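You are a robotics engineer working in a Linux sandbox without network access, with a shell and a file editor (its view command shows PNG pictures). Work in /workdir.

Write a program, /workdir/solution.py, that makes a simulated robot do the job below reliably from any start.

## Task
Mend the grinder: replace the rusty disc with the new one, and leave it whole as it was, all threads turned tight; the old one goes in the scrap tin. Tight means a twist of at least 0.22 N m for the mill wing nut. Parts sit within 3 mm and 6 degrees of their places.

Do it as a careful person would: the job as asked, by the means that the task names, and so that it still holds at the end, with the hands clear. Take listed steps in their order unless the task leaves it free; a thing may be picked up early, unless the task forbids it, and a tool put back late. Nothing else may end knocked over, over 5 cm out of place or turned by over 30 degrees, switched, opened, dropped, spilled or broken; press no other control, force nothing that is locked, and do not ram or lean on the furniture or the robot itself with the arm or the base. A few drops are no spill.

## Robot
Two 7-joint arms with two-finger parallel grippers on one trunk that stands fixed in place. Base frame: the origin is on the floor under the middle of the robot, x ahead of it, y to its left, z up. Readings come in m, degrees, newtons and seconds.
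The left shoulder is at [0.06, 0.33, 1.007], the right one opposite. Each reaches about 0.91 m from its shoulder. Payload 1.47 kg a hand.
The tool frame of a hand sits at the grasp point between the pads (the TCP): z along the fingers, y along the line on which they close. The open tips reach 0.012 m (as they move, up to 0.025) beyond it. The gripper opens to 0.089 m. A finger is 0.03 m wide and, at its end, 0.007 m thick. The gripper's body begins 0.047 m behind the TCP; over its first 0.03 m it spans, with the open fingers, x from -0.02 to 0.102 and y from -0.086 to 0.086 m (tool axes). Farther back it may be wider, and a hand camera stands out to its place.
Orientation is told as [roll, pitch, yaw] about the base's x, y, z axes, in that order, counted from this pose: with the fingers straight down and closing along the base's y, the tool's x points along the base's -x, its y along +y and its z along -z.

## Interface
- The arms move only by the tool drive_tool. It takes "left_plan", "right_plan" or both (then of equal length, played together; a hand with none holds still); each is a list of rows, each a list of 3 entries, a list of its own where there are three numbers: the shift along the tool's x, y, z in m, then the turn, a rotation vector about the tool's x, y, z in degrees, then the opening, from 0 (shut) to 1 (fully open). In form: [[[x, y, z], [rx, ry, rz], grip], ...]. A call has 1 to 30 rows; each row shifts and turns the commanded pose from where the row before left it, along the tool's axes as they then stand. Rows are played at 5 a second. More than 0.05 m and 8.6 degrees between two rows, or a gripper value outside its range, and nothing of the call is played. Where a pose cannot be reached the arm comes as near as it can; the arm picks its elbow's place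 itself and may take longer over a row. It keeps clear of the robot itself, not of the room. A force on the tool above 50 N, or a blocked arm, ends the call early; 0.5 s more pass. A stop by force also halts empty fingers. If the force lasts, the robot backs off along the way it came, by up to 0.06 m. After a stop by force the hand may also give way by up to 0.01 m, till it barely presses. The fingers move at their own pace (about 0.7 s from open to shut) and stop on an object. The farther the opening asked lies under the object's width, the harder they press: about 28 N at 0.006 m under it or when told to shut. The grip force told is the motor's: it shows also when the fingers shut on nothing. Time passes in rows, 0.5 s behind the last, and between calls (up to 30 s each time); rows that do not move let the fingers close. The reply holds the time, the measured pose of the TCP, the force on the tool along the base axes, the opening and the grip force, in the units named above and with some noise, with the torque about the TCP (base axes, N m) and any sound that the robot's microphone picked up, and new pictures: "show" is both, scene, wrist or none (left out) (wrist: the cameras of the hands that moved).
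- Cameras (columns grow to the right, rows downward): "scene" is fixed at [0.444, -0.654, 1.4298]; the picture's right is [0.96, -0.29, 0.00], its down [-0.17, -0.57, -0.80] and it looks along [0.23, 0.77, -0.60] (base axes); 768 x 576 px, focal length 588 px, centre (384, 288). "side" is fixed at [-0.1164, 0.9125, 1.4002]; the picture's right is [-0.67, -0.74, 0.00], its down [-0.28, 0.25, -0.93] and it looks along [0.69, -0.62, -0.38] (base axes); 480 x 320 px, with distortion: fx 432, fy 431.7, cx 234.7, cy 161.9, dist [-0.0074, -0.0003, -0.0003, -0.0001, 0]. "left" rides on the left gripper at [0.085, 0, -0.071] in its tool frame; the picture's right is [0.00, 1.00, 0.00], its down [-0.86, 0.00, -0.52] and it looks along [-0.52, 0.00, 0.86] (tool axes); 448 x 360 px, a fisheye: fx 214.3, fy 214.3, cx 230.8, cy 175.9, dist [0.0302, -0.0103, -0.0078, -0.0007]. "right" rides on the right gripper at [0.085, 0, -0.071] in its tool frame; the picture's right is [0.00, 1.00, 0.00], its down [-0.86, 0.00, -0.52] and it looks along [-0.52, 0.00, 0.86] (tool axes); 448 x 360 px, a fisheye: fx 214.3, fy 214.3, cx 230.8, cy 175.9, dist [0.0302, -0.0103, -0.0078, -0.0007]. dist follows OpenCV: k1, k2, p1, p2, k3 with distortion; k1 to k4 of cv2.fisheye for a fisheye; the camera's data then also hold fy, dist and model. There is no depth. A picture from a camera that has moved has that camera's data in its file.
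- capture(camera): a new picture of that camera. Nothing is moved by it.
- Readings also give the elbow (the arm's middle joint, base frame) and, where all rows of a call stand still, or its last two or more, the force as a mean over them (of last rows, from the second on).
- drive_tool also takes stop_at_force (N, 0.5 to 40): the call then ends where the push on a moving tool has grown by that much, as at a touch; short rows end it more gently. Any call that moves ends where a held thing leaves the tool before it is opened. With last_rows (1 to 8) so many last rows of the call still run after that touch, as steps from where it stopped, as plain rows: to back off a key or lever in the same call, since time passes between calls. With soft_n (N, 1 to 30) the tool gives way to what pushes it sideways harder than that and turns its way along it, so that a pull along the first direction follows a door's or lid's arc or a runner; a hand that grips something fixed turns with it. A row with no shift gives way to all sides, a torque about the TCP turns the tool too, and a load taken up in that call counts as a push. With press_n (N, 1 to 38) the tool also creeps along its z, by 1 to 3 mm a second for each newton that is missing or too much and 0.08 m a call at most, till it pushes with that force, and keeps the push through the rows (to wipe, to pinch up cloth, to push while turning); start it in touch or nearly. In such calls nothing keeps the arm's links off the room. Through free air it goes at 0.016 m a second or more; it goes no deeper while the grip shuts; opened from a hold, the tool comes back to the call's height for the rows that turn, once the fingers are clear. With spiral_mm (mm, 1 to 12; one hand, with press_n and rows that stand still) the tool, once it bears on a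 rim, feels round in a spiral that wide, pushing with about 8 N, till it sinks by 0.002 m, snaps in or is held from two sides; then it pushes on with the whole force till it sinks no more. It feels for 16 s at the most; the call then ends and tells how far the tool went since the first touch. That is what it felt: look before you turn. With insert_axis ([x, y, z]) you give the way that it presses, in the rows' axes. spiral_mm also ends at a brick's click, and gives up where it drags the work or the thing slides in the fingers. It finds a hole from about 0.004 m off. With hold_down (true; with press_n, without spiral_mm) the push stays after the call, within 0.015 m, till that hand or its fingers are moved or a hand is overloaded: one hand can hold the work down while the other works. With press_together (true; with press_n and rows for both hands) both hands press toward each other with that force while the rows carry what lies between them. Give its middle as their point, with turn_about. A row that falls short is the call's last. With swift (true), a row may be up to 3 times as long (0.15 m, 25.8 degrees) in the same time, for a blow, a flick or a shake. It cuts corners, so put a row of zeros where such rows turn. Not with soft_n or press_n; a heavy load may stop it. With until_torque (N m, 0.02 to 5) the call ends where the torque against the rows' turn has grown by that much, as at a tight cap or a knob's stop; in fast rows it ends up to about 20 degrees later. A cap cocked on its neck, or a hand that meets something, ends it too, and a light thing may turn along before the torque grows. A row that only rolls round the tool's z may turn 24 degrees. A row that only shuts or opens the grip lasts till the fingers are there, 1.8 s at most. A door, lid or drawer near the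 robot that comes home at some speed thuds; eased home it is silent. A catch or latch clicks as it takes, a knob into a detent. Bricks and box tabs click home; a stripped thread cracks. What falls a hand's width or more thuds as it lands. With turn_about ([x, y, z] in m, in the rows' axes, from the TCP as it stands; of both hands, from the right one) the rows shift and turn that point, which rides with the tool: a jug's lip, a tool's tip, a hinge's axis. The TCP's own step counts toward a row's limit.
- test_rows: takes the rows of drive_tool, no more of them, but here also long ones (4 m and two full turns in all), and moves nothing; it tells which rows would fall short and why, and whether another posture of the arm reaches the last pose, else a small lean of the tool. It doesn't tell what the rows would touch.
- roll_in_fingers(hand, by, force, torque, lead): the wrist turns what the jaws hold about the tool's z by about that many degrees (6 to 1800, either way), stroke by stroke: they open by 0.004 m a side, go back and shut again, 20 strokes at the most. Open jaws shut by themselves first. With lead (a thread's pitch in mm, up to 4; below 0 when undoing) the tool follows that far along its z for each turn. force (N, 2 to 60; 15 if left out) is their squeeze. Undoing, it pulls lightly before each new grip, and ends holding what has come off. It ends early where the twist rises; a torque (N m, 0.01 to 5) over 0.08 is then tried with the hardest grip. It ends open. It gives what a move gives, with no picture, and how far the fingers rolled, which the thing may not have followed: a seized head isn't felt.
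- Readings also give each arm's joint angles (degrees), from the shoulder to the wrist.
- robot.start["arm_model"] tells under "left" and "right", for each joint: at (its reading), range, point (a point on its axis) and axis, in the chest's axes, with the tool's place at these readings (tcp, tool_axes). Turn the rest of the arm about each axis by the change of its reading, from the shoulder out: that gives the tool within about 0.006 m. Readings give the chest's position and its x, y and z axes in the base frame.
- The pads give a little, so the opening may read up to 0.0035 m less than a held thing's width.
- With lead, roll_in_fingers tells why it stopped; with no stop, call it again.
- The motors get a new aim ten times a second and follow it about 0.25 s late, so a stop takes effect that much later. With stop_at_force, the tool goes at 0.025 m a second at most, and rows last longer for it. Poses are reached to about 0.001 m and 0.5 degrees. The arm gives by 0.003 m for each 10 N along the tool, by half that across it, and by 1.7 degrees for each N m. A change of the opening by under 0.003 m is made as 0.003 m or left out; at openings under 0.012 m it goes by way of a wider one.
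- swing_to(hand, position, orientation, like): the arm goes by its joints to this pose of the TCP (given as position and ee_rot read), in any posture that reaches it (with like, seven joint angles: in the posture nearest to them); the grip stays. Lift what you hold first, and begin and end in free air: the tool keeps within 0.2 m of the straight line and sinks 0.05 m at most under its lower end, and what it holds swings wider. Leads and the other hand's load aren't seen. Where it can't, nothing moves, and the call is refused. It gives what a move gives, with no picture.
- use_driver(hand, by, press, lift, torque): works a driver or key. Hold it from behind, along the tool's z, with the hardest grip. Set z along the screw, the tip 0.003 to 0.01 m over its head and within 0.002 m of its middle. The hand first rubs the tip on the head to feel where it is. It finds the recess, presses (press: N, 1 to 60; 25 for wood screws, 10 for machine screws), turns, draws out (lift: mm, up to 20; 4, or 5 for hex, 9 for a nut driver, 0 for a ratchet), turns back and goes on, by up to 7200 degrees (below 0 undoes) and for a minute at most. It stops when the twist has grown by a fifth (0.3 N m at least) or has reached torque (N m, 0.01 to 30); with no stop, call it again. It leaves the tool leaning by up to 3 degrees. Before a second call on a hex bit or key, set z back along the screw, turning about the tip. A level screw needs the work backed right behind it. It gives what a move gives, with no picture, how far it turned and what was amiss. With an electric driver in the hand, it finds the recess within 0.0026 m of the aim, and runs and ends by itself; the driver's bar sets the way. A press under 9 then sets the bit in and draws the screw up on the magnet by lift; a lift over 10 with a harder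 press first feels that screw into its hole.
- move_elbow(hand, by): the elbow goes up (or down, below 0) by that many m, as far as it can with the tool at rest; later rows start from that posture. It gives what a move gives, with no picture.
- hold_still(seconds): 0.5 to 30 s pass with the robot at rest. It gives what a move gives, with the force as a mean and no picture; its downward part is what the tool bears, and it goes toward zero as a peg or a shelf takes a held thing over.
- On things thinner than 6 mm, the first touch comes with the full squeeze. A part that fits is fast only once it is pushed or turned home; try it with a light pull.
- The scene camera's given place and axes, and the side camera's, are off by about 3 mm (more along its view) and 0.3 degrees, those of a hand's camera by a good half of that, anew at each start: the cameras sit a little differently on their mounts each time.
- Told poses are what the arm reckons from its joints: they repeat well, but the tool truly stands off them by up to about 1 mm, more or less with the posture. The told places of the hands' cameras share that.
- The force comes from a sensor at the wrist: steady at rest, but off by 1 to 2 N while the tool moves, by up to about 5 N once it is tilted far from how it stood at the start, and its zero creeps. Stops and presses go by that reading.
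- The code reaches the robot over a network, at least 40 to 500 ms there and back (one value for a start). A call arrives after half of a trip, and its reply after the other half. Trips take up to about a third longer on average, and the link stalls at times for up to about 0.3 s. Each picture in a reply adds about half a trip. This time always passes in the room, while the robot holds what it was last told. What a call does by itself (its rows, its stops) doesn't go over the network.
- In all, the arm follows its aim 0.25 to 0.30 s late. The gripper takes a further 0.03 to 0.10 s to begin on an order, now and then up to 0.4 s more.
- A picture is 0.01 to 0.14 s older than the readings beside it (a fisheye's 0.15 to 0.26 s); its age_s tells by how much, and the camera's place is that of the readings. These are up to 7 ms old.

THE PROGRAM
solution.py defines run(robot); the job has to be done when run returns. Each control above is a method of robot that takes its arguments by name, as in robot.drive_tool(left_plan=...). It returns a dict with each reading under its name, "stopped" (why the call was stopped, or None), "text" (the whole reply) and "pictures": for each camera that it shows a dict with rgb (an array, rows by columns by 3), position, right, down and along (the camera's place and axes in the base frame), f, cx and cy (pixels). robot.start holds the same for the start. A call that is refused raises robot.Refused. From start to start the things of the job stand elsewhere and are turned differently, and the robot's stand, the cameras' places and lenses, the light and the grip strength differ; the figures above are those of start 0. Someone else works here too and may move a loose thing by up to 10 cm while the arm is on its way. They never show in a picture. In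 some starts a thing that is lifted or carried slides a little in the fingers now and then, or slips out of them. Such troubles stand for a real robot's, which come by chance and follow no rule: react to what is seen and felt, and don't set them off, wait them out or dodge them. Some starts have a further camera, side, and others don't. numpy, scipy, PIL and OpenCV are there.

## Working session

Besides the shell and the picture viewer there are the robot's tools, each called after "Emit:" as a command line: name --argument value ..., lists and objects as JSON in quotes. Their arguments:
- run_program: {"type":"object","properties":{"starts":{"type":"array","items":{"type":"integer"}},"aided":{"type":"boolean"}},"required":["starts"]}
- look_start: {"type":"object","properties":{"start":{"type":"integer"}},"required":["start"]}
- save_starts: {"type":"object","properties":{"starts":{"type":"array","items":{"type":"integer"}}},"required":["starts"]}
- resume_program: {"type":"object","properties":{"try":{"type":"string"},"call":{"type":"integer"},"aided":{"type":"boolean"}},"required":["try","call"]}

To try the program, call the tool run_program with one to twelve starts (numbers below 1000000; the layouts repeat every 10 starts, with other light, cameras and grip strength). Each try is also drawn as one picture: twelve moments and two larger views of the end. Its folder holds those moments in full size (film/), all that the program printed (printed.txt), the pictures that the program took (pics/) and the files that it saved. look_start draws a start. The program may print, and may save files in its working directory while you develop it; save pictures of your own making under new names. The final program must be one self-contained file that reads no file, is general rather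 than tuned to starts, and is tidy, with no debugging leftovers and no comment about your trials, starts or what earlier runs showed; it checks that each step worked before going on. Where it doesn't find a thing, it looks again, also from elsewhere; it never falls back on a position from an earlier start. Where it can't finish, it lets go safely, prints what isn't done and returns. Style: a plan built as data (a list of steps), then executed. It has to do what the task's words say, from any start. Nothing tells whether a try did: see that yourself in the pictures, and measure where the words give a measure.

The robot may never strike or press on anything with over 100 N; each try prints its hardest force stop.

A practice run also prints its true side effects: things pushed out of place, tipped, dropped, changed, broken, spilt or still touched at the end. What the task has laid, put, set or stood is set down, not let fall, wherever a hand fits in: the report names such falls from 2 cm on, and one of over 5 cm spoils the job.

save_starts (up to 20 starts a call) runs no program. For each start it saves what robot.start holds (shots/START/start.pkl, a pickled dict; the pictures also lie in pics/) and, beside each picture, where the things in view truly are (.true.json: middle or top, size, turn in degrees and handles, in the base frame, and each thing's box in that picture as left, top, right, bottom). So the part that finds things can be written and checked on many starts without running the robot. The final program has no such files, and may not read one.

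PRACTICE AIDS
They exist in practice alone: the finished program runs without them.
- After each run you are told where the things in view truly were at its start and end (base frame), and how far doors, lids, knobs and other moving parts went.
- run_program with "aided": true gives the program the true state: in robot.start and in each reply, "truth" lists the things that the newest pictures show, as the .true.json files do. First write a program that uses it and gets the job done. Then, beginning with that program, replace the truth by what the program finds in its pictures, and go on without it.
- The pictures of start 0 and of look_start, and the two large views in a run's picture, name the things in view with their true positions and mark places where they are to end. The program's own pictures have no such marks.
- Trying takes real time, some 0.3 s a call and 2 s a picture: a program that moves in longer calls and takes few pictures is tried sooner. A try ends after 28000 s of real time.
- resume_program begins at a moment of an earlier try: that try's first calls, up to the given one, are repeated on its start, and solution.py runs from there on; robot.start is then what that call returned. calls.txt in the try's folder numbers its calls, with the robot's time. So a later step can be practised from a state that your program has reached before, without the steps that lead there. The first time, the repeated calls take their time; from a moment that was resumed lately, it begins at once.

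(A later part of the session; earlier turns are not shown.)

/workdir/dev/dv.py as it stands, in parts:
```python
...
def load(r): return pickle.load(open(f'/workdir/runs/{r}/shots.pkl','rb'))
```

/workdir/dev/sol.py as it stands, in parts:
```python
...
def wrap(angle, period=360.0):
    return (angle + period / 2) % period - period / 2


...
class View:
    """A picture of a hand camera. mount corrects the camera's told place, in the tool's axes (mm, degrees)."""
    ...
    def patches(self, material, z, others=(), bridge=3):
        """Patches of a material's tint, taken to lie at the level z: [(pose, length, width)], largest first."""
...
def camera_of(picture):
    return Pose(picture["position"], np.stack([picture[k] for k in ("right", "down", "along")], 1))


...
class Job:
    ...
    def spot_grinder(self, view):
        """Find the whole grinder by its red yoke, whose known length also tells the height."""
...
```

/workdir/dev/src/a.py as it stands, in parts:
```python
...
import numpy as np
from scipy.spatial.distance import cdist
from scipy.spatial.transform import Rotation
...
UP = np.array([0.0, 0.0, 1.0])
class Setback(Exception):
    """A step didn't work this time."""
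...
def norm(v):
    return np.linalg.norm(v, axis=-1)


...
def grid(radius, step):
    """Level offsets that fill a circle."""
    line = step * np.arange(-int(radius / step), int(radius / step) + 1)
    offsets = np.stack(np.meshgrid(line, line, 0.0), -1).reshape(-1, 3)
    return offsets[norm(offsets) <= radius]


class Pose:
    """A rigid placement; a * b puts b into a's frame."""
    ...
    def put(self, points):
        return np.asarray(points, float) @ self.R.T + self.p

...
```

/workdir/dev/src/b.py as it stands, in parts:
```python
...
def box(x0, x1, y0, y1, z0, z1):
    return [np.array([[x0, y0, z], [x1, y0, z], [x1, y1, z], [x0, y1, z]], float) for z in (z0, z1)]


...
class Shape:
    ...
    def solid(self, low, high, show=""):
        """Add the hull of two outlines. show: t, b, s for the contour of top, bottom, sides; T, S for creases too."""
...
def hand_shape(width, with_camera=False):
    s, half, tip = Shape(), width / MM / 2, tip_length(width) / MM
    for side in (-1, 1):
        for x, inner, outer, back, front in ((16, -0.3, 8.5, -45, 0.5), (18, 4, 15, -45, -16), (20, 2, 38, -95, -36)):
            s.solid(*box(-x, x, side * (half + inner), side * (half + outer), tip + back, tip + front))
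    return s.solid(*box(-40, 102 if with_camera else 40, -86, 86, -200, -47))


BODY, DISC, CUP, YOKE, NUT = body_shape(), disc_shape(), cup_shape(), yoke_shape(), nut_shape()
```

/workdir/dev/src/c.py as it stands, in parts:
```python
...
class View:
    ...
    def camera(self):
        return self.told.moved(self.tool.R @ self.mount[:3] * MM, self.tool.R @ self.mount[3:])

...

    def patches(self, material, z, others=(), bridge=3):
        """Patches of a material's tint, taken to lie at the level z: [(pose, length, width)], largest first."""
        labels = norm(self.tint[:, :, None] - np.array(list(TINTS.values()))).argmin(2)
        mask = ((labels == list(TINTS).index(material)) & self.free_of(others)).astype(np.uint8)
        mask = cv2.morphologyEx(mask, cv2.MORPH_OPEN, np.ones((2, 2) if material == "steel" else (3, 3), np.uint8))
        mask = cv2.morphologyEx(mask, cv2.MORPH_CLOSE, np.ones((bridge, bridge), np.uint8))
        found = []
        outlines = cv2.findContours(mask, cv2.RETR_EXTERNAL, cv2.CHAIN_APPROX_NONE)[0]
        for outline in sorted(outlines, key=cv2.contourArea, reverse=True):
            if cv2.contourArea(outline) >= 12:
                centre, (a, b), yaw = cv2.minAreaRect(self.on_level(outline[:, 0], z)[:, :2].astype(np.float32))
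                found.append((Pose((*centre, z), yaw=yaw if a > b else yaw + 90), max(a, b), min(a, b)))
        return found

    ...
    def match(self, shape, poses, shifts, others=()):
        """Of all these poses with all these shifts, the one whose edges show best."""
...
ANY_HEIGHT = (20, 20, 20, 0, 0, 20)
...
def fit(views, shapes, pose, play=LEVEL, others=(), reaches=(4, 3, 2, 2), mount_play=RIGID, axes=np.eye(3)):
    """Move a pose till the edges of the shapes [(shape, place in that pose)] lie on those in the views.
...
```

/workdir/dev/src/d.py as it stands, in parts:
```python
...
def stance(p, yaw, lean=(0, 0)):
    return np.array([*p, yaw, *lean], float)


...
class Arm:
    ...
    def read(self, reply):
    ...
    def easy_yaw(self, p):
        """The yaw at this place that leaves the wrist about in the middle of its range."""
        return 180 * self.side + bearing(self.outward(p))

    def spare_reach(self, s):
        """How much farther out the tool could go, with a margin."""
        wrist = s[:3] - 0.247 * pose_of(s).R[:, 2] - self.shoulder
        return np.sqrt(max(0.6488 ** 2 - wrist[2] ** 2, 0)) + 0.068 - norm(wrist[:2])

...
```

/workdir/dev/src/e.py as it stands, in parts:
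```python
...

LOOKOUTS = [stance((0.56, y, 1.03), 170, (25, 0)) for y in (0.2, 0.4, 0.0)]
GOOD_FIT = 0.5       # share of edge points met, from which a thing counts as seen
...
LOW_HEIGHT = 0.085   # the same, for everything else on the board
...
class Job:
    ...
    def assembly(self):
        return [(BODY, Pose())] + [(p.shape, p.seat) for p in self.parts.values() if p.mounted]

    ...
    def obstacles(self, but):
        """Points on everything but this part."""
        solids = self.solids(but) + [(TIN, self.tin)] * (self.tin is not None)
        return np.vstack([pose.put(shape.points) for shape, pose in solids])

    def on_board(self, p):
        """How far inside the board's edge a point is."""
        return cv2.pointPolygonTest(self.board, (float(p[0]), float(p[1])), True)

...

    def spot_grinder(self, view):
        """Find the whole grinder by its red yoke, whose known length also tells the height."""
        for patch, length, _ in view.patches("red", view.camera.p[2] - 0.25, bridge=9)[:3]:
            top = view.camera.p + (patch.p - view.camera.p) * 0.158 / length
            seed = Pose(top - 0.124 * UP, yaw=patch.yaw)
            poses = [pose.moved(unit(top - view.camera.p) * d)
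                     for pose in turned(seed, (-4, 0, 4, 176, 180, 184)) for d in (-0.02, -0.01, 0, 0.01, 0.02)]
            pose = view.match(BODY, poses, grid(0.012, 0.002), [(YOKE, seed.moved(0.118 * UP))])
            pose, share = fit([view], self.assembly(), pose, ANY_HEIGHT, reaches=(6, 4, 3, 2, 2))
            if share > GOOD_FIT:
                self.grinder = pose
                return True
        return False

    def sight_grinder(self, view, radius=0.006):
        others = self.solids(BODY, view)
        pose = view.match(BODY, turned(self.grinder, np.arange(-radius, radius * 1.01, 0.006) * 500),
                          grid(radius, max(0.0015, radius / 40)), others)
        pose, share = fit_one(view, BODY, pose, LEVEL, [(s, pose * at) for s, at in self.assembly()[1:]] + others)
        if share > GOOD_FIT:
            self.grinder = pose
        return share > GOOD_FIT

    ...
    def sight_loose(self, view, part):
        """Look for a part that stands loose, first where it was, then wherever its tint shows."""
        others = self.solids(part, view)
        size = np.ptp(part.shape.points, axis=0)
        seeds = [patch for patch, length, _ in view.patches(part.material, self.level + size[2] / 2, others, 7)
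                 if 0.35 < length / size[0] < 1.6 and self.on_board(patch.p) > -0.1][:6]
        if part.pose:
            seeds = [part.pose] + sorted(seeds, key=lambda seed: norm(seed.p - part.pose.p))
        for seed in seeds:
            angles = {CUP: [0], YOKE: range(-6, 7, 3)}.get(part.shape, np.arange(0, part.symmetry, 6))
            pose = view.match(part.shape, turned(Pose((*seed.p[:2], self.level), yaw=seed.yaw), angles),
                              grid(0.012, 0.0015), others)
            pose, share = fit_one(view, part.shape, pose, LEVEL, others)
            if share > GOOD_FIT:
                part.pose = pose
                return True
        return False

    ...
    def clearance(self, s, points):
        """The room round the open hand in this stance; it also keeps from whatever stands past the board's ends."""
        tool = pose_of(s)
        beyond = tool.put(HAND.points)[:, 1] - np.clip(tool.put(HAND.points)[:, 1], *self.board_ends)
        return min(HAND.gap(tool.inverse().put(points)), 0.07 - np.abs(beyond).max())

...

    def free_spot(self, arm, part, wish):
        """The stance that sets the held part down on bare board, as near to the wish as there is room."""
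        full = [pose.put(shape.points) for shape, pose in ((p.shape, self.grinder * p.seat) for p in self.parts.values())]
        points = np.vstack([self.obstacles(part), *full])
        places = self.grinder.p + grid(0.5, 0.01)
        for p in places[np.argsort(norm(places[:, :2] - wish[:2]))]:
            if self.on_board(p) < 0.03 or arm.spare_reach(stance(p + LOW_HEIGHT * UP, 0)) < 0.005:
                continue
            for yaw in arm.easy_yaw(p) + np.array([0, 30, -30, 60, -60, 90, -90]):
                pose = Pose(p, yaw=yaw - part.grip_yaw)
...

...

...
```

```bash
                outline = pose.put(part.shape.points)[:, :2]
                if (cdist(outline, points[:, :2]).min() > 0.03 and min(map(self.on_board, outline[::4])) > 0.008
                        and self.clearance(stance(p + part.grip_z * UP, yaw), points) > 0.015):
                    return pose, yaw
        raise Setback(f"there is no free place for the {part.name}")

    def carrying_to(self, arm, pose, near_yaw):
        """The stance that brings the held part to this pose, or to one that looks the same."""
        options = [stance_of(alike * arm.held.inverse(), near_yaw)
                   for alike in turned(pose, np.arange(0, 360, arm.load.symmetry))]
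        return min(options, key=lambda s: abs(s[3] - near_yaw))

    # ------------------------------------------------------------ taking and leaving parts

    def reach_for(self, arm, part):
        """Look at the part from close by, then put the open jaws round it."""
        arm.opening = OPEN
        for _ in range(5):
            planned = self.grasp_for(arm, part)
            self.travel(arm, arm.drawn_in(raised(planned, 0.032)))
            view = arm.look()
            if part.mounted:
                if not self.sight_grinder(view):
                    self.search(arm, "grinder", lambda view: self.sight_grinder(view, 0.11), self.grinder)
                    continue
                height = self.sight_mounted(view, part)
                if height is None:
                    raise Setback(f"the {part.name} doesn't show on the grinder")
            elif not self.sight_loose(view, part):
                self.search(arm, part.name, lambda view: self.sight_loose(view, part), part.pose)
                continue
            grasp = self.grasp_for(arm, part)
            if norm(grasp[:2] - planned[:2]) < 0.008 and norm(grasp[3:] - planned[3:]) < 25:
                break
        else:
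            raise Setback(f"the {part.name} doesn't keep its place")
        grasp = raised(grasp, height if part.mounted and height > 1.5 * MM else 0)
        arm.settle(raised(grasp, 0.025))
        if arm.feel(grasp, 4) and arm.now[2] > grasp[2] + 1.5 * MM:
            raise Setback(f"the fingers met something beside the {part.name}")
        return grasp

    def take_hold(self, arm, part):
        if arm.opening:
            arm.jaws(0)
        if abs(arm.width - part.width) > 0.003:
            raise Setback(f"the fingers missed the {part.name}")
        pose = self.place_of(part)
        yaw = arm.now[3] - part.grip_yaw
        held = arm.tool.inverse() * Pose(pose.p, yaw=yaw)
        arm.load, arm.held = part, Pose(held.p * (1, 0, 1), held.R)

    def lift(self, arm, height):
        if arm.feel(raised(arm.aim, height), 10):
            raise Setback(f"the {arm.load.name} doesn't come free")
        arm.load.mounted = False

    def pick(self, arm, part):
        if arm.load is not part:
            self.reach_for(arm, part)
            self.take_hold(arm, part)
            self.lift(arm, 0.005 + (part.entry if part.mounted else 0))

    def let_go(self, arm):
        """Open the jaws and draw the hand back over the part."""
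        if arm.load:
            arm.load.pose, arm.load = arm.tool * arm.held, None
        arm.jaws(OPEN)
        arm.go(arm.drawn_in(raised(arm.aim, 0.032)))

    def set_down(self, arm, wish):
        part = arm.load
        pose, yaw = self.free_spot(arm, part, wish)
        self.travel(arm, raised(self.carrying_to(arm, pose, yaw), 0.025))
        self.sight_held(arm, arm.look())
        goal = self.carrying_to(arm, pose, yaw)
        arm.go(raised(goal, 0.012))
        if not arm.feel(raised(goal, -0.008), 2.5) or arm.now[2] > goal[2] + 0.006:
            raise Setback(f"the {part.name} didn't meet the board")
        self.let_go(arm)
        if not self.sight_loose(arm.look(), part):
            raise Setback(f"the {part.name} doesn't stand where it was put")

    def bring_to(self, arm, part):
        """If the part lies too far for this arm, have the other one put it nearer."""
        other = self.right if arm is self.left else self.left
        if arm.load is not part and (other.load is part or norm(self.grasp_for(arm, part)[4:]) > MAX_LEAN):
            self.pick(other, part)
            self.set_down(other, arm.shoulder)

    def insert(self, part, depth):
        """Put a part on its shaft or studs, till it rests this high over its seat."""
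        arm = self.left
        self.bring_to(arm, part)
        self.pick(arm, part)
        near_yaw = {YOKE: 180, NUT: 180}.get(part.shape, self.grinder.yaw % 360 - 90)

        def over_seat(height):
            return self.carrying_to(arm, (self.grinder * Pose(part.seat.p)).moved(height * UP), near_yaw)

        def is_home():
            return (arm.tool * arm.held).p[2] < self.level + part.seat.p[2] + depth + 2.5 * MM

        for _ in range(2):
            self.travel(arm, over_seat(part.entry + 0.012))
            view = arm.look()
            if not self.sight_held(arm, view):
                raise Setback(f"the {part.name} lies askew in the fingers")
            if not self.sight_grinder(view):
                self.search(arm, "grinder", lambda view: self.sight_grinder(view, 0.11), self.grinder)
                continue
            arm.settle(over_seat(part.entry + 0.003))
            arm.feel(over_seat(depth - 0.004), 3.5)
            if not is_home():
                arm.play([arm.aim] * 3, press_n=6, spiral_mm=3)
            if is_home():
                self.let_go(arm)
                part.mounted = True
                return
            arm.feel(raised(arm.aim, part.entry), 10)
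        raise Setback(f"the {part.name} doesn't go on")

    def confirm_seated(self, part):
        view = self.left.look()
        height = self.sight_mounted(view, part) if self.sight_grinder(view) else None
        if height is None or abs(height) > 2 * MM:
            raise Setback(f"the {part.name} doesn't sit in its place")

    def slide_grinder(self, shift):
        """Take the whole grinder by its yoke and slide it over the board."""
        arm, yoke = self.left, self.parts["yoke"]
        grasp = self.reach_for(arm, yoke)
        arm.jaws(0)
        way = np.r_[shift + 0.002 * unit(shift), 0, 0, 0, 0]
        arm.feel(grasp + way, 25)
        self.grinder = self.grinder.moved(np.r_[arm.now[:2] - grasp[:2], 0])
        self.let_go(arm)
        if not self.sight_grinder(arm.look()):
            raise Setback("the grinder doesn't show after sliding")

    def stroke(self, axis, yaw, angle, pace=22.5, **options):
        """Grip a wing nut afresh at this yaw and turn it, following its thread. axis is the TCP's place, kept true."""
        arm = self.left
        start = stance(axis, yaw)
        if abs(arm.aim[3] - yaw) > 5:
            arm.jaws(OPEN)
            arm.go(start)
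        if arm.opening:
            arm.jaws(0)
        if abs(arm.width - 0.0168) > 0.004:
            raise Setback("the fingers lost the wing nut")
        stopped = arm.play(arm.line(raised(start, PITCH * angle / 360, angle), angle=pace), **options)
        axis += np.r_[0.1 * MM * np.clip(arm.force[:2], -5, 5), PITCH * (arm.now[3] - yaw) / 360]
        return stopped

    # ------------------------------------------------------------ the steps

    def survey(self):
        def sight(view):
            if self.spot_grinder(view):
                self.board = board_outline(view, self.grinder, self.solids())
            if self.board is not None:
                self.sight_loose(view, self.parts["new disc"])
                self.sight_tin(view)
            return self.board is not None

        disc = self.parts["new disc"]
        self.search(self.left, "grinder", sight)
        if not disc.pose:
            self.search(self.left, disc.name, lambda view: self.sight_loose(view, disc))
        if not self.tin:
            self.search(self.right, "scrap tin", self.sight_tin)

    def measure(self):
        """Three views from all round tell how the camera sits on the hand; a touch on the knob tells the height."""
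        arm, views = self.left, []
        over = self.grinder.p + (SAFE_HEIGHT - 0.005) * UP
        for yaw in arm.easy_yaw(over) + np.array([-100, 0, 100]):
            self.travel(arm, arm.drawn_in(stance(over + 0.01 * UP, yaw)))
            views.append(arm.look())
        if not self.sight_grinder(views[1], 0.012):
            self.search(arm, "grinder", self.spot_grinder)
            raise Setback("the grinder isn't where it was seen")
        self.grinder, share = fit(views, self.assembly(), self.grinder, ANY_HEIGHT, reaches=(8, 6, 4, 3, 2, 2),
                                  mount_play=MOUNT_PLAY)
        if share < GOOD_FIT:
            raise Setback("the views of the grinder don't agree")
        touch = arm.leaned(stance(self.grinder.p + (KNOB_TOP * MM + tip_length(0)) * UP, arm.aim[3]))
        arm.opening = 0
        arm.go(raised(touch, 0.02), raised(touch, 0.012))
        if not arm.feel(raised(touch, -0.009), 2, step=0.0015):
            raise Setback("the fingers didn't meet the grinder's knob")
        error = arm.now[2] - touch[2]
        arm.mount[2] -= error / MM
        self.grinder = self.first_place = self.grinder.moved(error * UP)
        arm.go(raised(touch, 0.015))

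    def draw_near(self):
        """Slide the grinder toward the arm as far as it takes to work on both nuts from straight above."""
        for _ in range(3):
            studs = self.grinder.put([(x * MM, 0, SAFE_HEIGHT + 0.005) for x in (-STUD_X, STUD_X)])
            spare, far = min((self.left.spare_reach(stance(p, 0)), tuple(p)) for p in studs)
            if spare > 0:
                return
            self.slide_grinder((spare - 0.005) * self.left.outward(np.array(far)))
        raise Setback("the grinder stays out of reach")

    def unscrew(self, name):
        arm, nut = self.left, self.parts[name]
        if nut.mounted:
            grasp = self.reach_for(arm, nut)
            axis, yaw = grasp[:3].copy(), grasp[3]
            for _ in range(24):
                low, high = arm.yaw_range
                yaw -= 180 * (yaw - 180 > low)
                self.stroke(axis, yaw, min(180, high - yaw))
                yaw, risen = arm.now[3], axis[2] - self.level - nut.seat.p[2] - nut.grip_z
                if risen > 0.8 * THREAD:
                    if not arm.feel(raised(arm.aim, 0.004), 2, step=0.001):
                        break
            else:
                raise Setback(f"the {name} doesn't come off its thread")
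            self.take_hold(arm, nut)
            arm.held = Pose((0, 0, nut.grip_z), arm.held.R)
            self.lift(arm, 0.009)
        self.take_off(name)

    def take_off(self, name):
        arm, part = self.left, self.parts[name]
        self.pick(arm, part)
        self.set_down(arm, self.grinder.p + (-0.05, 0.15, 0))

    def take_off_old_disc(self):
        arm, disc = self.left, self.parts["rusty disc"]
        self.pick(arm, disc)
        if self.arm_for_tin() is arm:
            self.scrap()
        else:
            self.set_down(arm, self.right.shoulder)

    def put_on(self, name):
        part = self.parts[name]
        self.insert(part, 0)
        self.confirm_seated(part)

    def screw_on(self, name):
        arm, nut = self.left, self.parts[name]
        if not nut.mounted:
            self.insert(nut, THREAD)
        grasp = self.reach_for(arm, nut)
        axis, yaw, snug = grasp[:3].copy(), grasp[3], False
        for _ in range(45):
            low, high = arm.yaw_range
            if not snug or yaw - low < 60:
                yaw += 180 * (yaw + 180 < high)
            axis[2] = max(axis[2], self.level + nut.seat.p[2] + nut.grip_z)
            if snug:
                held = max(arm.twist, 0) if abs(yaw - arm.aim[3]) < 5 else 0
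                self.stroke(axis, yaw, -min(90, yaw - low), pace=3, until_torque=max(TIGHT + 0.06 - held, 0.1))
                arm.play([arm.aim] * 3)
                if arm.twist > TIGHT:
                    break
                snug = arm.twist > 0.08
            else:
                snug = self.stroke(axis, yaw, -min(180, yaw - low), until_torque=0.12)
            yaw = arm.now[3]
        else:
            raise Setback(f"the {name} doesn't come tight")
        self.let_go(arm)
        self.confirm_seated(nut)

    def put_back(self):
        for _ in range(3):
            shift = (self.first_place.p - self.grinder.p)[:2]
            if norm(shift) < 0.015:
                return
            self.slide_grinder(shift)
        raise Setback("the grinder doesn't go back to its place")

    def over_tin(self, arm):
        p = self.tin.p + (TIN_FLOOR + self.parts["rusty disc"].grip_z) * UP
        return arm.leaned(stance(p - np.r_[0.005 * arm.outward(p), 0], arm.easy_yaw(p)))

    def arm_for_tin(self):
        left, right = (norm(self.over_tin(arm)[4:]) for arm in (self.left, self.right))
        return self.left if left <= max(10, right) else self.right

    def in_tin(self, part):
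        return np.all(np.abs(self.tin.inverse().put(part.pose.p)[:2]) < np.array(TIN_SIZE) / 2 - 0.04)

    def scrap(self):
        disc = self.parts["rusty disc"]
        if not (self.left.load or self.right.load) and self.in_tin(disc):
            return
        arm = self.arm_for_tin()
        self.bring_to(arm, disc)
        self.pick(arm, disc)
        for _ in range(4):
            planned = self.over_tin(arm)
            self.travel(arm, arm.drawn_in(raised(planned, 0.06)))
            view = arm.look()
            if not self.sight_tin(view):
                self.search(arm, "scrap tin", self.sight_tin, self.tin)
            elif norm(self.over_tin(arm)[:2] - planned[:2]) < 0.015:
                break
        else:
            raise Setback("the scrap tin doesn't keep its place")
        self.sight_held(arm, view)
        goal = self.over_tin(arm)
        goal[:2] += self.tin.p[:2] - 0.005 * arm.outward(goal) - (pose_of(goal) * arm.held).p[:2]
        goal[2] += self.level + TIN_FLOOR - (pose_of(goal) * arm.held).put(DISC.points)[:, 2].min()
        arm.go(arm.drawn_in(raised(goal, 0.03)))
        if not arm.feel(raised(goal, -0.008), 2.5) or arm.now[2] > goal[2] + 0.008:
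            raise Setback("the rusty disc didn't meet the tin's floor")
        self.let_go(arm)
        view = arm.look()
        self.sight_tin(view)
        if not self.sight_loose(view, disc) or not self.in_tin(disc):
            raise Setback("the rusty disc doesn't lie in the tin")

    def stand_clear(self):
        for arm in (self.left, self.right):
            self.rest(arm)

    def recover(self):
        """After a setback: empty jaws open and draw back; a part that is held stays held."""
        for arm in (self.left, self.right):
            if self.grinder and arm.aim[0] > 0.45 and (not arm.load or arm.load.mounted):
                self.let_go(arm)


HAND = hand_shape(OPEN, with_camera=True)

PLAN = [
    ("find the grinder, the new disc and the scrap tin", Job.survey),
    ("measure the grinder", Job.measure),
    ("bring the grinder within reach", Job.draw_near),
    ("take off the first wing nut", Job.unscrew, "first wing nut"),
    ("take off the second wing nut", Job.unscrew, "second wing nut"),
    ("take off the yoke", Job.take_off, "yoke"),
    ("take off the thrust cup", Job.take_off, "thrust cup"),
    ("take off the rusty disc", Job.take_off_old_disc),
    ("put on the new disc", Job.put_on, "new disc"),
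    ("put on the thrust cup", Job.put_on, "thrust cup"),
    ("put on the yoke", Job.put_on, "yoke"),
    ("screw the first wing nut tight", Job.screw_on, "first wing nut"),
    ("screw the second wing nut tight", Job.screw_on, "second wing nut"),
    ("slide the grinder back to its place", Job.put_back),
    ("put the rusty disc in the scrap tin", Job.scrap),
    ("take the hands clear", Job.stand_clear),
]
ATTEMPTS = 4


def run(robot):
    job = Job(robot)
    for index, (words, step, *arguments) in enumerate(PLAN):
        for _ in range(ATTEMPTS):
            try:
                step(job, *arguments)
                break
            except (Setback, robot.Refused) as setback:
                print(f"{words}: {setback}")
                job.recover()
        else:
            print("Not done: " + "; ".join(entry[0] for entry in PLAN[index:]))
            return
    print("The grinder is mended and the rusty disc lies in the scrap tin.")
E
cd ..; cat > hooks.py <<'E'


# ---- dev hooks
import pickle as _pk, sys as _sys, time as _tm, traceback as _tb
np.set_printoptions(suppress=True, linewidth=250, precision=2)
_LOG = open('log.txt', 'w'); _V = []; _S = dict(n=0, t=0, job=None, truth=None)
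def _log(*a): print(*a, file=_LOG, flush=True)
def _f(v, k=1, d=1): return '[' + ' '.join(f'{x*k:.{d}f}' for x in np.ravel(v)) + ']'
def _P(p): return 'None' if p is None else f'{_f(p.p,1000)} y{p.yaw:.1f} t{p.tilt:.1f}'
def _who(k=2):
    f = _sys._getframe(k); o = []
    while f and len(o) < 3:
        if not f.f_code.co_name.startswith(('_', '<')): o.append(f.f_code.co_name)
        f = f.f_back
    return '<'.join(o)
class _Robot:
    def __init__(s, r): s.r = r; s.start = r.start; s.Refused = r.Refused
    def __getattr__(s, n):
        def _call(**k):
            _S['n'] += 1; r = getattr(s.r, n)(**k)
            if r.get('truth'): _S['truth'] = r['truth']
            if 't' in r: _S['t'] = r['t']
            if n == 'drive_tool':
                a = _S['job'].left if 'left_plan' in k else _S['job'].right; h = a.hand; aim = a.aim.copy(); a.read(r); e = a.now - aim
                snd = [l[:100] for l in r['text'].split('\n') if any(w in l for w in ('sound', 'heard', 'spiral', 'short'))]
                _log(f"{_S['n']} {r['t']:.0f}s {h[0]} {_who()} n{len(k[h+'_plan'])} {_f(a.now[:3],1000)} y{a.now[3]:.0f} e{_f(e[:3],1000)}{_f(e[3:])} F{_f(a.force)} T{a.twist:.2f} w{a.width*1000:.1f}", (r['stopped'] or '')[:150], *snd)
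            return r
        return _call
_look = Arm.look
def _look2(s):
    v = _look(s); j = _S['job']; v.k = len(_V)
    _V.append(dict(picture={k: x for k, x in v.picture.items()}, told=(v.told.p, v.told.R), tool=(v.tool.p, v.tool.R), width=s.width, mount=s.mount.copy(), who=_who(), n=_S['n'], hand=s.hand, truth=_S['truth'], fits=[],
                   load=s.load.name if s.load else None, mounted=[p.name for p in j.parts.values() if p.mounted]))
    _log(f"{_S['n']} LOOK {v.k} {_who()}")
    return v
Arm.look = _look2
_fit = fit
def fit(views, shapes, pose, *a, **k):
    p, sh = _fit(views, shapes, pose, *a, **k)
    name = {BODY: 'B', DISC: 'D', CUP: 'C', YOKE: 'Y', NUT: 'N'}.get(shapes[0][0], '?'); tt = ''
    key = dict(B='fixed grinding', D='disc', C='cup', Y='yoke', N='nut').get(name, '##'); h = dict(B=.0745, D=.0105, C=.008, Y=.017, N=.011).get(name, 0)
    c = [t for t in (_S['truth'] or []) if key in t['name'] and 'centre' in t]
    if c:
        q = p.put([0, 0, h]); t = min(c, key=lambda t: norm(q - t['centre'])); tt = f"ERR {_f(q - t['centre'],1000)} y{wrap(p.yaw - t['yaw'], dict(B=360, D=60, C=1e-3).get(name, 180)):.1f} t{t.get('tilt')}"
    _log(f"    fit {_who()} {name} {_P(p)} share {sh:.2f} moved {_f(p.p - pose.p,1000)}", tt)
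    for v in views:
        if hasattr(v, 'k'): _V[v.k]['fits'].append((name, len(shapes), p.p, p.R, sh, _who()))
    return p, sh
def _wrapstep(words, f):
    def _step(job, *a):
        _log(f"=== {words} (t={_S['t']:.0f}, call {_S['n']})")
        try: f(job, *a)
        except Exception as e:
            _log('!!!', type(e).__name__, e); raise
        finally:
            _pk.dump(_V, open('views.pkl', 'wb'))
            _pk.dump(_state(job), open(f"state_{_S['n']}.pkl", 'wb'))
    return _step
def _state(j):
    P = lambda p: None if p is None else (p.p, p.R)
    return dict(grinder=P(j.grinder), first_place=P(j.first_place), tin=P(j.tin), board=j.board, parts={k: (p.mounted, P(p.pose), P(p.seat)) for k, p in j.parts.items()},
                arms={a.hand: (a.mount, a.aim, a.opening, a.load.name if a.load else None, P(a.held), P(a.tool_in_camera)) for a in (j.left, j.right)})
PLAN = [(w, _wrapstep(w, f), *a) for w, f, *a in PLAN]
_init = Job.__init__
def _init2(s, robot): _init(s, robot); _S['job'] = s
Job.__init__ = _init2
_run = run
def run(robot):
    t0 = _tm.time()
    try: _run(_Robot(robot))
    except Exception: _log(_tb.format_exc()); raise
    finally: _log('mount', _S['job'].left.mount, 'real', round(_tm.time() - t0))
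E
cat > build.sh <<'E'
#!/bin/bash
# build.sh [extra files...]  (no argument "final": with the dev hooks)
cd /workdir/dev; cat src/a.py src/b.py src/c.py src/d.py src/e.py > sol.py
if [ "$1" = final ]; then cp sol.py ../solution.py; else cat sol.py hooks.py "$@" > ../solution.py; fi
python -m py_compile ../solution.py && wc -l sol.py
E
chmod +x build.sh; ./build.sh
cat > t1.py <<'E'
import time;t0=time.time()
from sol import *
import pickle
print('import',time.time()-t0)
np.set_printoptions(suppress=True,precision=3,linewidth=200)
from cam import tile
class R: Refused=Exception
ims=[]
for s in range(20,30):
    r=R();r.start=pickle.load(open(f'../shots/{s-20}/start.pkl','rb'));j=Job(r)
    p=pickle.load(open(f'../runs/009_start{s}/shots.pkl','rb'))[0];told=camera_of(p)
    v=View(p,told,told*j.left.tool_in_camera,.089,j.left.mount);t0=time.time()
    T={t['name']:t for t in p['truth']};y=T['red mill yoke']
    ok=j.spot_grinder(v);t1=time.time();j.board=board_outline(v,j.grinder,j.solids());d=j.parts['new disc']
    a=j.sight_loose(v,d);b=j.sight_tin(v);t=T['scrap tin'];t2=time.time()
    print(s,ok,a,b,(j.grinder.p-[*y['centre'][:2],.73])*1000,round(wrap(j.grinder.yaw-y['yaw']),1),(d.pose.p-T['new disc']['centre'])[:2]*1000,round(wrap(d.pose.yaw-T['new disc']['yaw'],60),1),(j.tin.p-t.get('top',t.get('centre')))[:2]*1000 if b else '',round(t1-t0,1),round(t2-t1,1))
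    j.grinder=Pose([*y['centre'][:2],.73],yaw=y['yaw']);L=j.left
    studs=j.grinder.put([(x*MM,0,.2) for x in(-66,66)]);sp,far=min((L.spare_reach(stance(q,0)),tuple(q)) for q in studs)
    if sp<0: j.grinder=j.grinder.moved(np.r_[(sp-.005)*L.outward(np.array(far)),0])
    o=[];t0=time.time()
    for n in list(j.parts)[:5]:
        q=j.parts[n];q.mounted=False;L.load=q
        q.pose,yaw=j.free_spot(L,q,j.right.shoulder if 'rusty' in n else j.grinder.p+(-.05,.15,0));L.load=None
    print('   drag',round(sp*1000),'new',j.grasp_for(L,d)[3:],'tin',[round(norm(j.over_tin(a)[4:])) for a in(L,j.right)],'stage',j.grasp_for(j.right,j.parts['rusty disc']),round(time.time()-t0,1))
    im=np.zeros((220,440,3),np.uint8);px=lambda P:np.stack([(0.75-P[...,1])/.0025,(1.0-P[...,0])/.0025],-1).astype(np.int32)
    cv2.polylines(im,[px(j.board[:,0])],True,(255,200,0))
    for u in px(j.obstacles(None)): cv2.circle(im,tuple(map(int,u)),1,(255,255,255),-1)
    ims.append(im)
tile(ims,3)
E
python t1.py
```

```text
1136 sol.py
import 0.4765152931213379
20 True True False [ 1.313 -0.176  0.205] -0.5 [ 0.66  -1.625] -11.3  0.5 0.2Traceback (most recent call last):
  File "/workdir/dev/t1.py", line 24, in <module>
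    print('   drag',round(sp*1000),'new',j.grasp_for(L,d)[3:],'tin',[round(norm(j.over_tin(a)[4:])) for a in(L,j.right)],'stage',j.grasp_for(j.right,j.parts['rusty disc']),round(time.time()-t0,1))
                                                                                ~~~~~~~~~~^^^
  File "/workdir/dev/sol.py", line 1049, in over_tin
    p = self.tin.p + (TIN_FLOOR + self.parts["rusty disc"].grip_z) * UP
        ^^^^^^^^^^
AttributeError: 'NoneType' object has no attribute 'p'
```

View /workdir/dev/m.png

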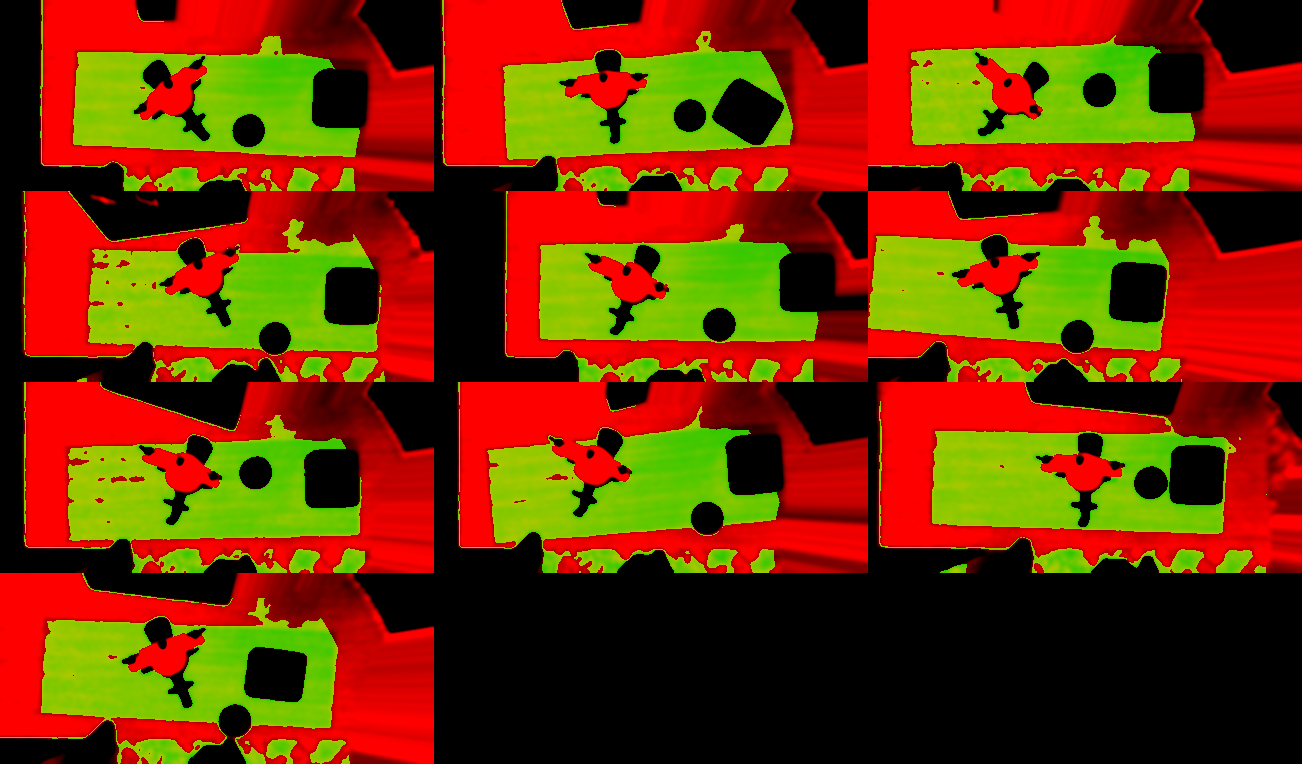

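```bash
cd /workdir/dev; wc -l src/*; sed -i "s/^    j.grinder=Pose(\[\*y/    j.tin=j.tin or Pose([*t.get('top',t.get('centre'))[:2],.73],yaw=t['yaw']+90)\n&/" t1.py; python t1.py
```

```text
   77 src/a.py
  142 src/b.py
  191 src/c.py
  140 src/d.py
  586 src/e.py
 1136 total
import 0.34401941299438477
20 True True False [ 1.313 -0.176  0.205] -0.5 [ 0.66  -1.625] -11.3  0.5 0.2
   drag -5 new [154.664   0.      0.   ] tin [31, 0] stage [   0.618   -0.06     0.767 -154.958    0.       0.   ] 2.2
21 True True True [ 1.323  1.403 -1.534] -0.0 [2.304 0.957] 4.5 [0.6   8.197] 0.5 0.2
   drag 8 new [100.472   0.      0.   ] tin [11, 0] stage [   0.618    0.144    0.767 -168.426    4.898    1.003] 3.7Traceback (most recent call last):
  File "/workdir/dev/t1.py", line 14, in <module>
    ok=j.spot_grinder(v);t1=time.time();j.board=board_outline(v,j.grinder,j.solids());d=j.parts['new disc']
                                                                          ~~~~~~~~^^
  File "/workdir/dev/sol.py", line 619, in solids
    if p is not but and p not in loads and self.place_of(p)]
                                           ~~~~~~~~~~~~~^^^
  File "/workdir/dev/sol.py", line 609, in place_of
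    return self.grinder * part.seat if part.mounted else part.pose
           ~~~~~~~~~~~~~^~~~~~~~~~~
TypeError: unsupported operand type(s) for *: 'NoneType' and 'Pose'
```

View /workdir/dev/m.png

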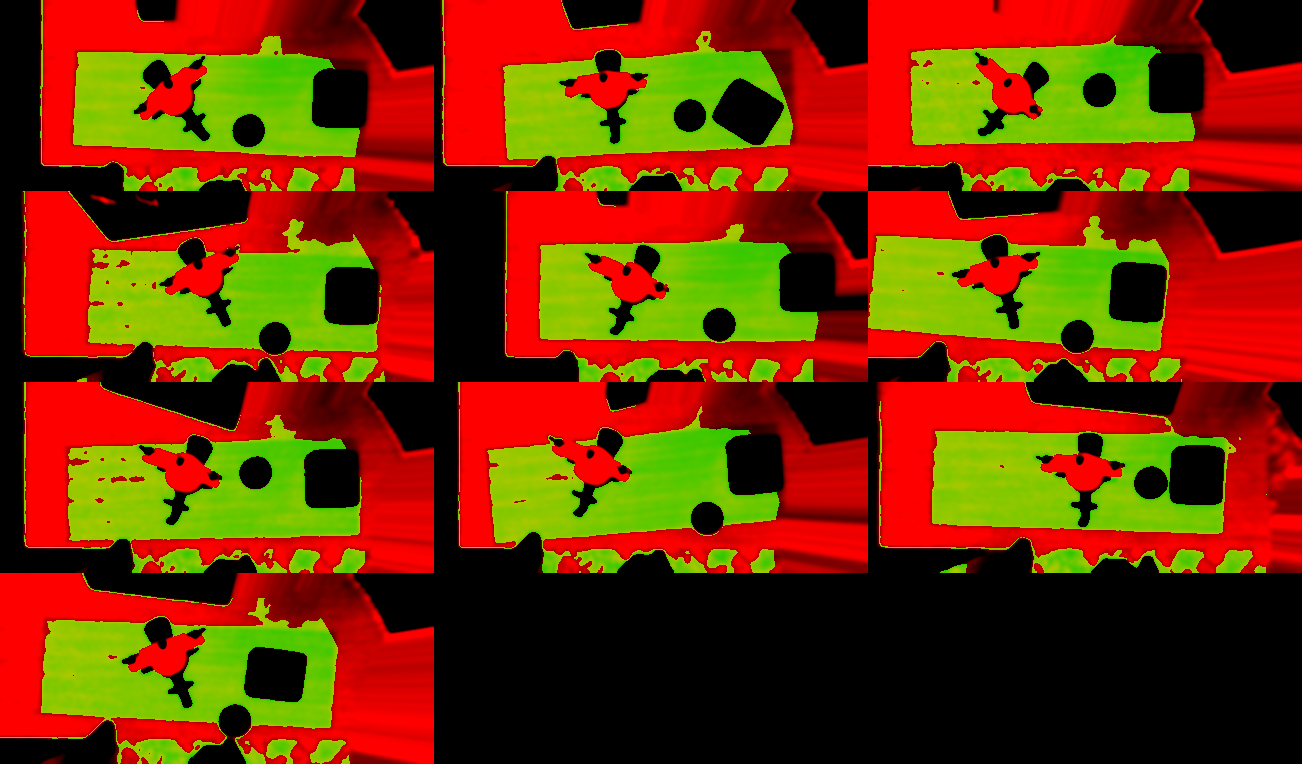

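```bash
cd /workdir/dev; cat > t2.py <<'E'
from sol import *
import pickle
np.set_printoptions(suppress=True,precision=3,linewidth=200)
class R: Refused=Exception
for s in range(20,30):
    r=R();r.start=pickle.load(open(f'../shots/{s-20}/start.pkl','rb'));j=Job(r)
    p=pickle.load(open(f'../runs/009_start{s}/shots.pkl','rb'))[0];told=camera_of(p)
    v=View(p,told,told*j.left.tool_in_camera,.089,j.left.mount)
    y={t['name']:t for t in p['truth']}['red mill yoke']
    print(s,[(((q.p-y['centre'])*1000).round(),round(wrap(q.yaw-y['yaw'],180)),round(a*1000),round(b*1000)) for q,a,b in v.patches('red',.854,bridge=9)],j.spot_grinder(v))
E
python t2.py
```

```text
20 [(array([ -4.,   4., -11.]), 0, 143, 28)] True
21 [(array([ -1.,   1., -11.]), 1, 152, 28)] True
22 [(array([-19., -21., -11.]), 2, 65, 27), (array([ 25.,  25., -11.]), -3, 53, 23)] False
23 [(array([ -3.,   6., -11.]), 0, 140, 28)] True
24 [(array([  2.,   6., -11.]), 2, 124, 28)] False
25 [(array([ -1.,   0., -11.]), 1, 155, 29)] True
26 [(array([ -1.,  -2., -11.]), 1, 139, 28)] True
27 [(array([ -3.,  -7., -11.]), 0, 142, 28)] True
28 [(array([ -1.,   0., -11.]), 1, 152, 28)] True
29 [(array([ -2.,   6., -11.]), -1, 134, 29)] True
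```

```bash
cd /workdir/dev; python - <<'E'
s=open('src/e.py').read()
a=s.index("    def spot_grinder(self, view):");b=s.index("    def sight_grinder(")
s=s[:a]+'''    def spot_grinder(self, view):
        """Find the whole grinder by its red yoke; how large it looks tells how far it is."""
        eye = view.camera.p
        for patch, length, _ in view.patches("red", eye[2] - 0.25, bridge=25)[:3]:
            tops = [eye + (patch.p - eye) * shown / length for shown in np.arange(0.11, 0.172, 0.004)]
            poses = [Pose(top - 0.124 * UP, yaw=patch.yaw + angle) for top in tops for angle in (-2, 2, 178, 182)]
            pose = view.match(WHOLE, poses, grid(0.016, 0.0025))
            pose, share = fit([view], self.assembly(), pose, ANY_HEIGHT, reaches=(5, 4, 3, 2, 2))
            if share > GOOD_FIT:
                self.grinder = pose
                return True
        return False

'''.replace("WHOLE","BODY")+s[b:]
s=s.replace("for y in (0.2, 0.4, 0.0)]","for y in (0.16, 0.38, -0.02)]")
open('src/e.py','w').write(s)
E
./build.sh; python t1.py
```

```text
1135 sol.py
import 0.3440558910369873
20 True True False [ 1.302 -0.182  0.238] -0.5 [ 0.657 -1.624] -11.3  0.8 0.2
   drag -5 new [154.66   0.     0.  ] tin [31, 0] stage [   0.618   -0.06     0.767 -154.958    0.       0.   ] 2.4
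21 True True True [ 1.318  1.4   -1.519] -0.0 [2.305 0.961] 4.6 [0.598 8.211] 0.8 0.2
   drag 8 new [100.586   0.      0.   ] tin [11, 0] stage [   0.618    0.144    0.767 -168.426    4.898    1.003] 3.8
22 True True False [-0.858 -2.012  0.874] 0.2 [-0.274 -3.841] -16.8  0.7 0.2
   drag -11 new [134.185   1.394  -1.434] tin [26, 5] stage [   0.649    0.026    0.767 -147.262    0.       0.   ] 2.6
23 True True True [ 2.457  2.07  -2.927] 0.0 [1.023 3.028] -5.9 [-1.234 15.296] 0.8 0.2
   drag -44 new [130.15   0.     0.  ] tin [33, 0] stage [   0.671    0.05     0.767 -114.615    0.417    0.909] 4.5
24 True True False [0.812 2.622 4.284] 0.2 [0.822 1.608] -9.2  0.7 0.2Traceback (most recent call last):
  File "/workdir/dev/t1.py", line 24, in <module>
    q.pose,yaw=j.free_spot(L,q,j.right.shoulder if 'rusty' in n else j.grinder.p+(-.05,.15,0));L.load=None
               ~~~~~~~~~~~^^^^^^^^^^^^^^^^^^^^^^^^^^^^^^^^^^^^^^^^^^^^^^^^^^^^^^^^^^^^^^^^^^^^
  File "/workdir/dev/sol.py", line 772, in free_spot
    raise Setback(f"there is no free place for the {part.name}")
sol.Setback: there is no free place for the rusty disc
```

```bash
cd /workdir/dev; python - <<'E'
s=open('src/b.py').read()
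s=s.replace('''    return s.solid(*box(-40, 102 if with_camera else 40, -86, 86, -200, -47))
''','''    s.solid(*box(-40, 40, -half - 42, half + 42, -200, -47))
    return s.solid(*box(40, 102, -40, 40, -200, -47)) if with_camera else s
''')
open('src/b.py','w').write(s)
s=open('src/e.py').read()
a=s.index("    def free_spot(");b=s.index("    def carrying_to(")
s=s[:a]+'''    def free_spot(self, arm, part, wish):
        """A pose on bare board for the held part, as near to the wish as there is room, and the tool's yaw there."""
        seats = [(self.grinder * p.seat).put(p.shape.points) for p in self.parts.values()]
        points = np.vstack([self.obstacles(part), *seats])
        nearest = cKDTree(points[:, :2])
        places = [p for p in self.grinder.p + grid(0.6, 0.01)
                  if self.on_board(p) > 0.025 and arm.spare_reach(stance(p + LOW_HEIGHT * UP, 0)) > 0]
        for gap, edge in ((0.015 if part.shape is DISC else 0.028, 0.008), (0.012, -0.01)):
            for p in sorted(places, key=lambda p: norm(p[:2] - wish[:2])):
                for yaw in arm.easy_yaw(p) + np.array([0, 30, -30, 60, -60, 90, -90]):
                    pose = Pose(p, yaw=yaw - part.grip_yaw)
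                    outline = pose.put(part.shape.points)[:, :2]
                    if (nearest.query(outline)[0].min() > gap and min(map(self.on_board, outline)) > edge
                            and self.clearance(stance(p + part.grip_z * UP, yaw), points) > 0.012):
                        return pose, yaw
        raise Setback(f"there is no free place for the {part.name}")

'''+s[b:]
open('src/e.py','w').write(s)
s=open('src/a.py').read().replace("from scipy.spatial.distance import cdist","from scipy.spatial import cKDTree");open('src/a.py','w').write(s)
E
./build.sh; python t1.py | cut -c1-150
```

```text
1137 sol.py
import 0.37291860580444336
20 True True False [ 1.302 -0.182  0.238] -0.5 [ 0.657 -1.624] -11.3  0.8 0.2
   drag -5 new [154.66   0.     0.  ] tin [31, 0] stage [   0.618   -0.08     0.767 -156.313    0.       0.   ] 0.7
21 True True True [ 1.318  1.4   -1.519] -0.0 [2.305 0.961] 4.6 [0.598 8.211] 0.7 0.2
   drag 8 new [100.586   0.      0.   ] tin [11, 0] stage [   0.618    0.124    0.767 -140.254    0.769    0.639] 0.7
22 True True False [-0.858 -2.012  0.874] 0.2 [-0.274 -3.841] -16.8  0.7 0.2
   drag -11 new [134.185   1.394  -1.434] tin [26, 5] stage [   0.649    0.006    0.767 -148.777    0.       0.   ] 0.7
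23 True True True [ 2.457  2.07  -2.927] 0.0 [1.023 3.028] -5.9 [-1.234 15.296] 0.7 0.2
   drag -44 new [190.15   0.     0.  ] tin [33, 0] stage [   0.681   -0.01     0.767 -178.697    0.       0.   ] 0.7
24 True True False [0.812 2.622 4.284] 0.2 [0.822 1.608] -9.2  0.7 0.2
   drag 5 new [81.8  0.   0. ] tin [60, 0] stage [   0.628    0.052    0.767 -266.079    0.       0.   ] 0.6
25 True True True [ 0.62  -0.085  1.559] 0.1 [ 0.692 -0.873] -3.1 [0.674 6.996] 0.7 0.2
   drag -5 new [184.883   0.      0.   ] tin [1, 4] stage [   0.703    0.022    0.767 -145.586    3.3      2.261] 0.8
26 True True True [2.377 2.149 0.194] -0.4 [2.64 1.66] 2.3 [ 0.855 11.685] 0.7 0.2
   drag 9 new [129.316   5.069  -6.189] tin [27, 0] stage [   0.61    -0.059    0.767 -155.273    0.       0.   ] 0.5
27 True True False [ 0.422 -2.633  1.881] -0.5 [ 1.102 -2.295] 1.0  0.7 0.2
   drag -17 new [178.045   0.      0.   ] tin [32, 3] stage [   0.632    0.089    0.767 -142.876    0.       0.   ] 0.7Traceback (most recent call last):
  File "/workdir/dev/t1.py", line 16, in <module>
    print(s,ok,a,b,(j.grinder.p-[*y['centre'][:2],.73])*1000,round(wrap(j.grinder.yaw-y['yaw']),1),(d.pose.p-T['new disc']['centre'])[:2]*1000,round(wrap(d.pose.yaw-T['new disc']['yaw'],60),1),(j.tin.p-t.get('top',t.get('centre')))[:2]*1000 if b else '',round(t1-t0,1),round(t2-t1,1))
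                                                                                                    ^^^^^^^^
AttributeError: 'NoneType' object has no attribute 'p'
```

```bash
cd /workdir/dev; python - <<'E'
s=open('src/c.py').read()
s=s.replace('''    def patches(self, material, z, others=(), bridge=3):
        """Patches of a material's tint, taken to lie at the level z: [(pose, length, width)], largest first."""''','''    def patches(self, material, z, others=(), thin=3, bridge=3):
        """Patches of a material's tint, taken to lie at the level z: [(pose, length, width)], largest first.

        Streaks under thin pixels wide are dropped, and gaps of up to bridge pixels are closed.
        """''')
s=s.replace('np.ones((2, 2) if material == "steel" else (3, 3), np.uint8)','np.ones((thin, thin), np.uint8)')
open('src/c.py','w').write(s)
s=open('src/e.py').read()
s=s.replace('''        seeds = [patch for patch, length, _ in view.patches(part.material, self.level + size[2] / 2, others, 7)
                 if 0.35 < length / size[0] < 1.6 and self.on_board(patch.p) > -0.1][:6]
''','''        thin, bridge = {DISC: (6, 3), YOKE: (3, 25), CUP: (3, 3), NUT: (2, 5)}[part.shape]
        seeds = [patch for patch, length, _ in view.patches(part.material, self.level + size[2] / 2, others, thin, bridge)
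                 if 0.35 < length / size[0] < 1.6 and self.on_board(patch.p) > -0.1][:6]
''')
open('src/e.py','w').write(s)
E
./build.sh; python t1.py | cut -c1-150 | tail -5
```

```text
1141 sol.py
   drag -17 new [178.029   0.      0.   ] tin [32, 3] stage [   0.632    0.089    0.767 -142.876    0.       0.   ] 0.7
28 True True True [ 0.975 -0.384  0.869] -0.3 [ 1.802 -1.351] -2.0 [-1.235  5.19 ] 0.7 0.2
   drag -13 new [143.974   8.087  -5.882] tin [28, 0] stage [  0.628   0.016   0.767 -58.964   0.      0.   ] 0.7
29 True True True [ 2.698  0.261 -1.113] -0.1 [1.663 0.449] 7.9 [0.881 6.052] 0.7 0.2
   drag -22 new [172.944   0.      0.   ] tin [4, 2] stage [   0.677    0.139    0.767 -137.199   10.272    9.512] 0.9
```

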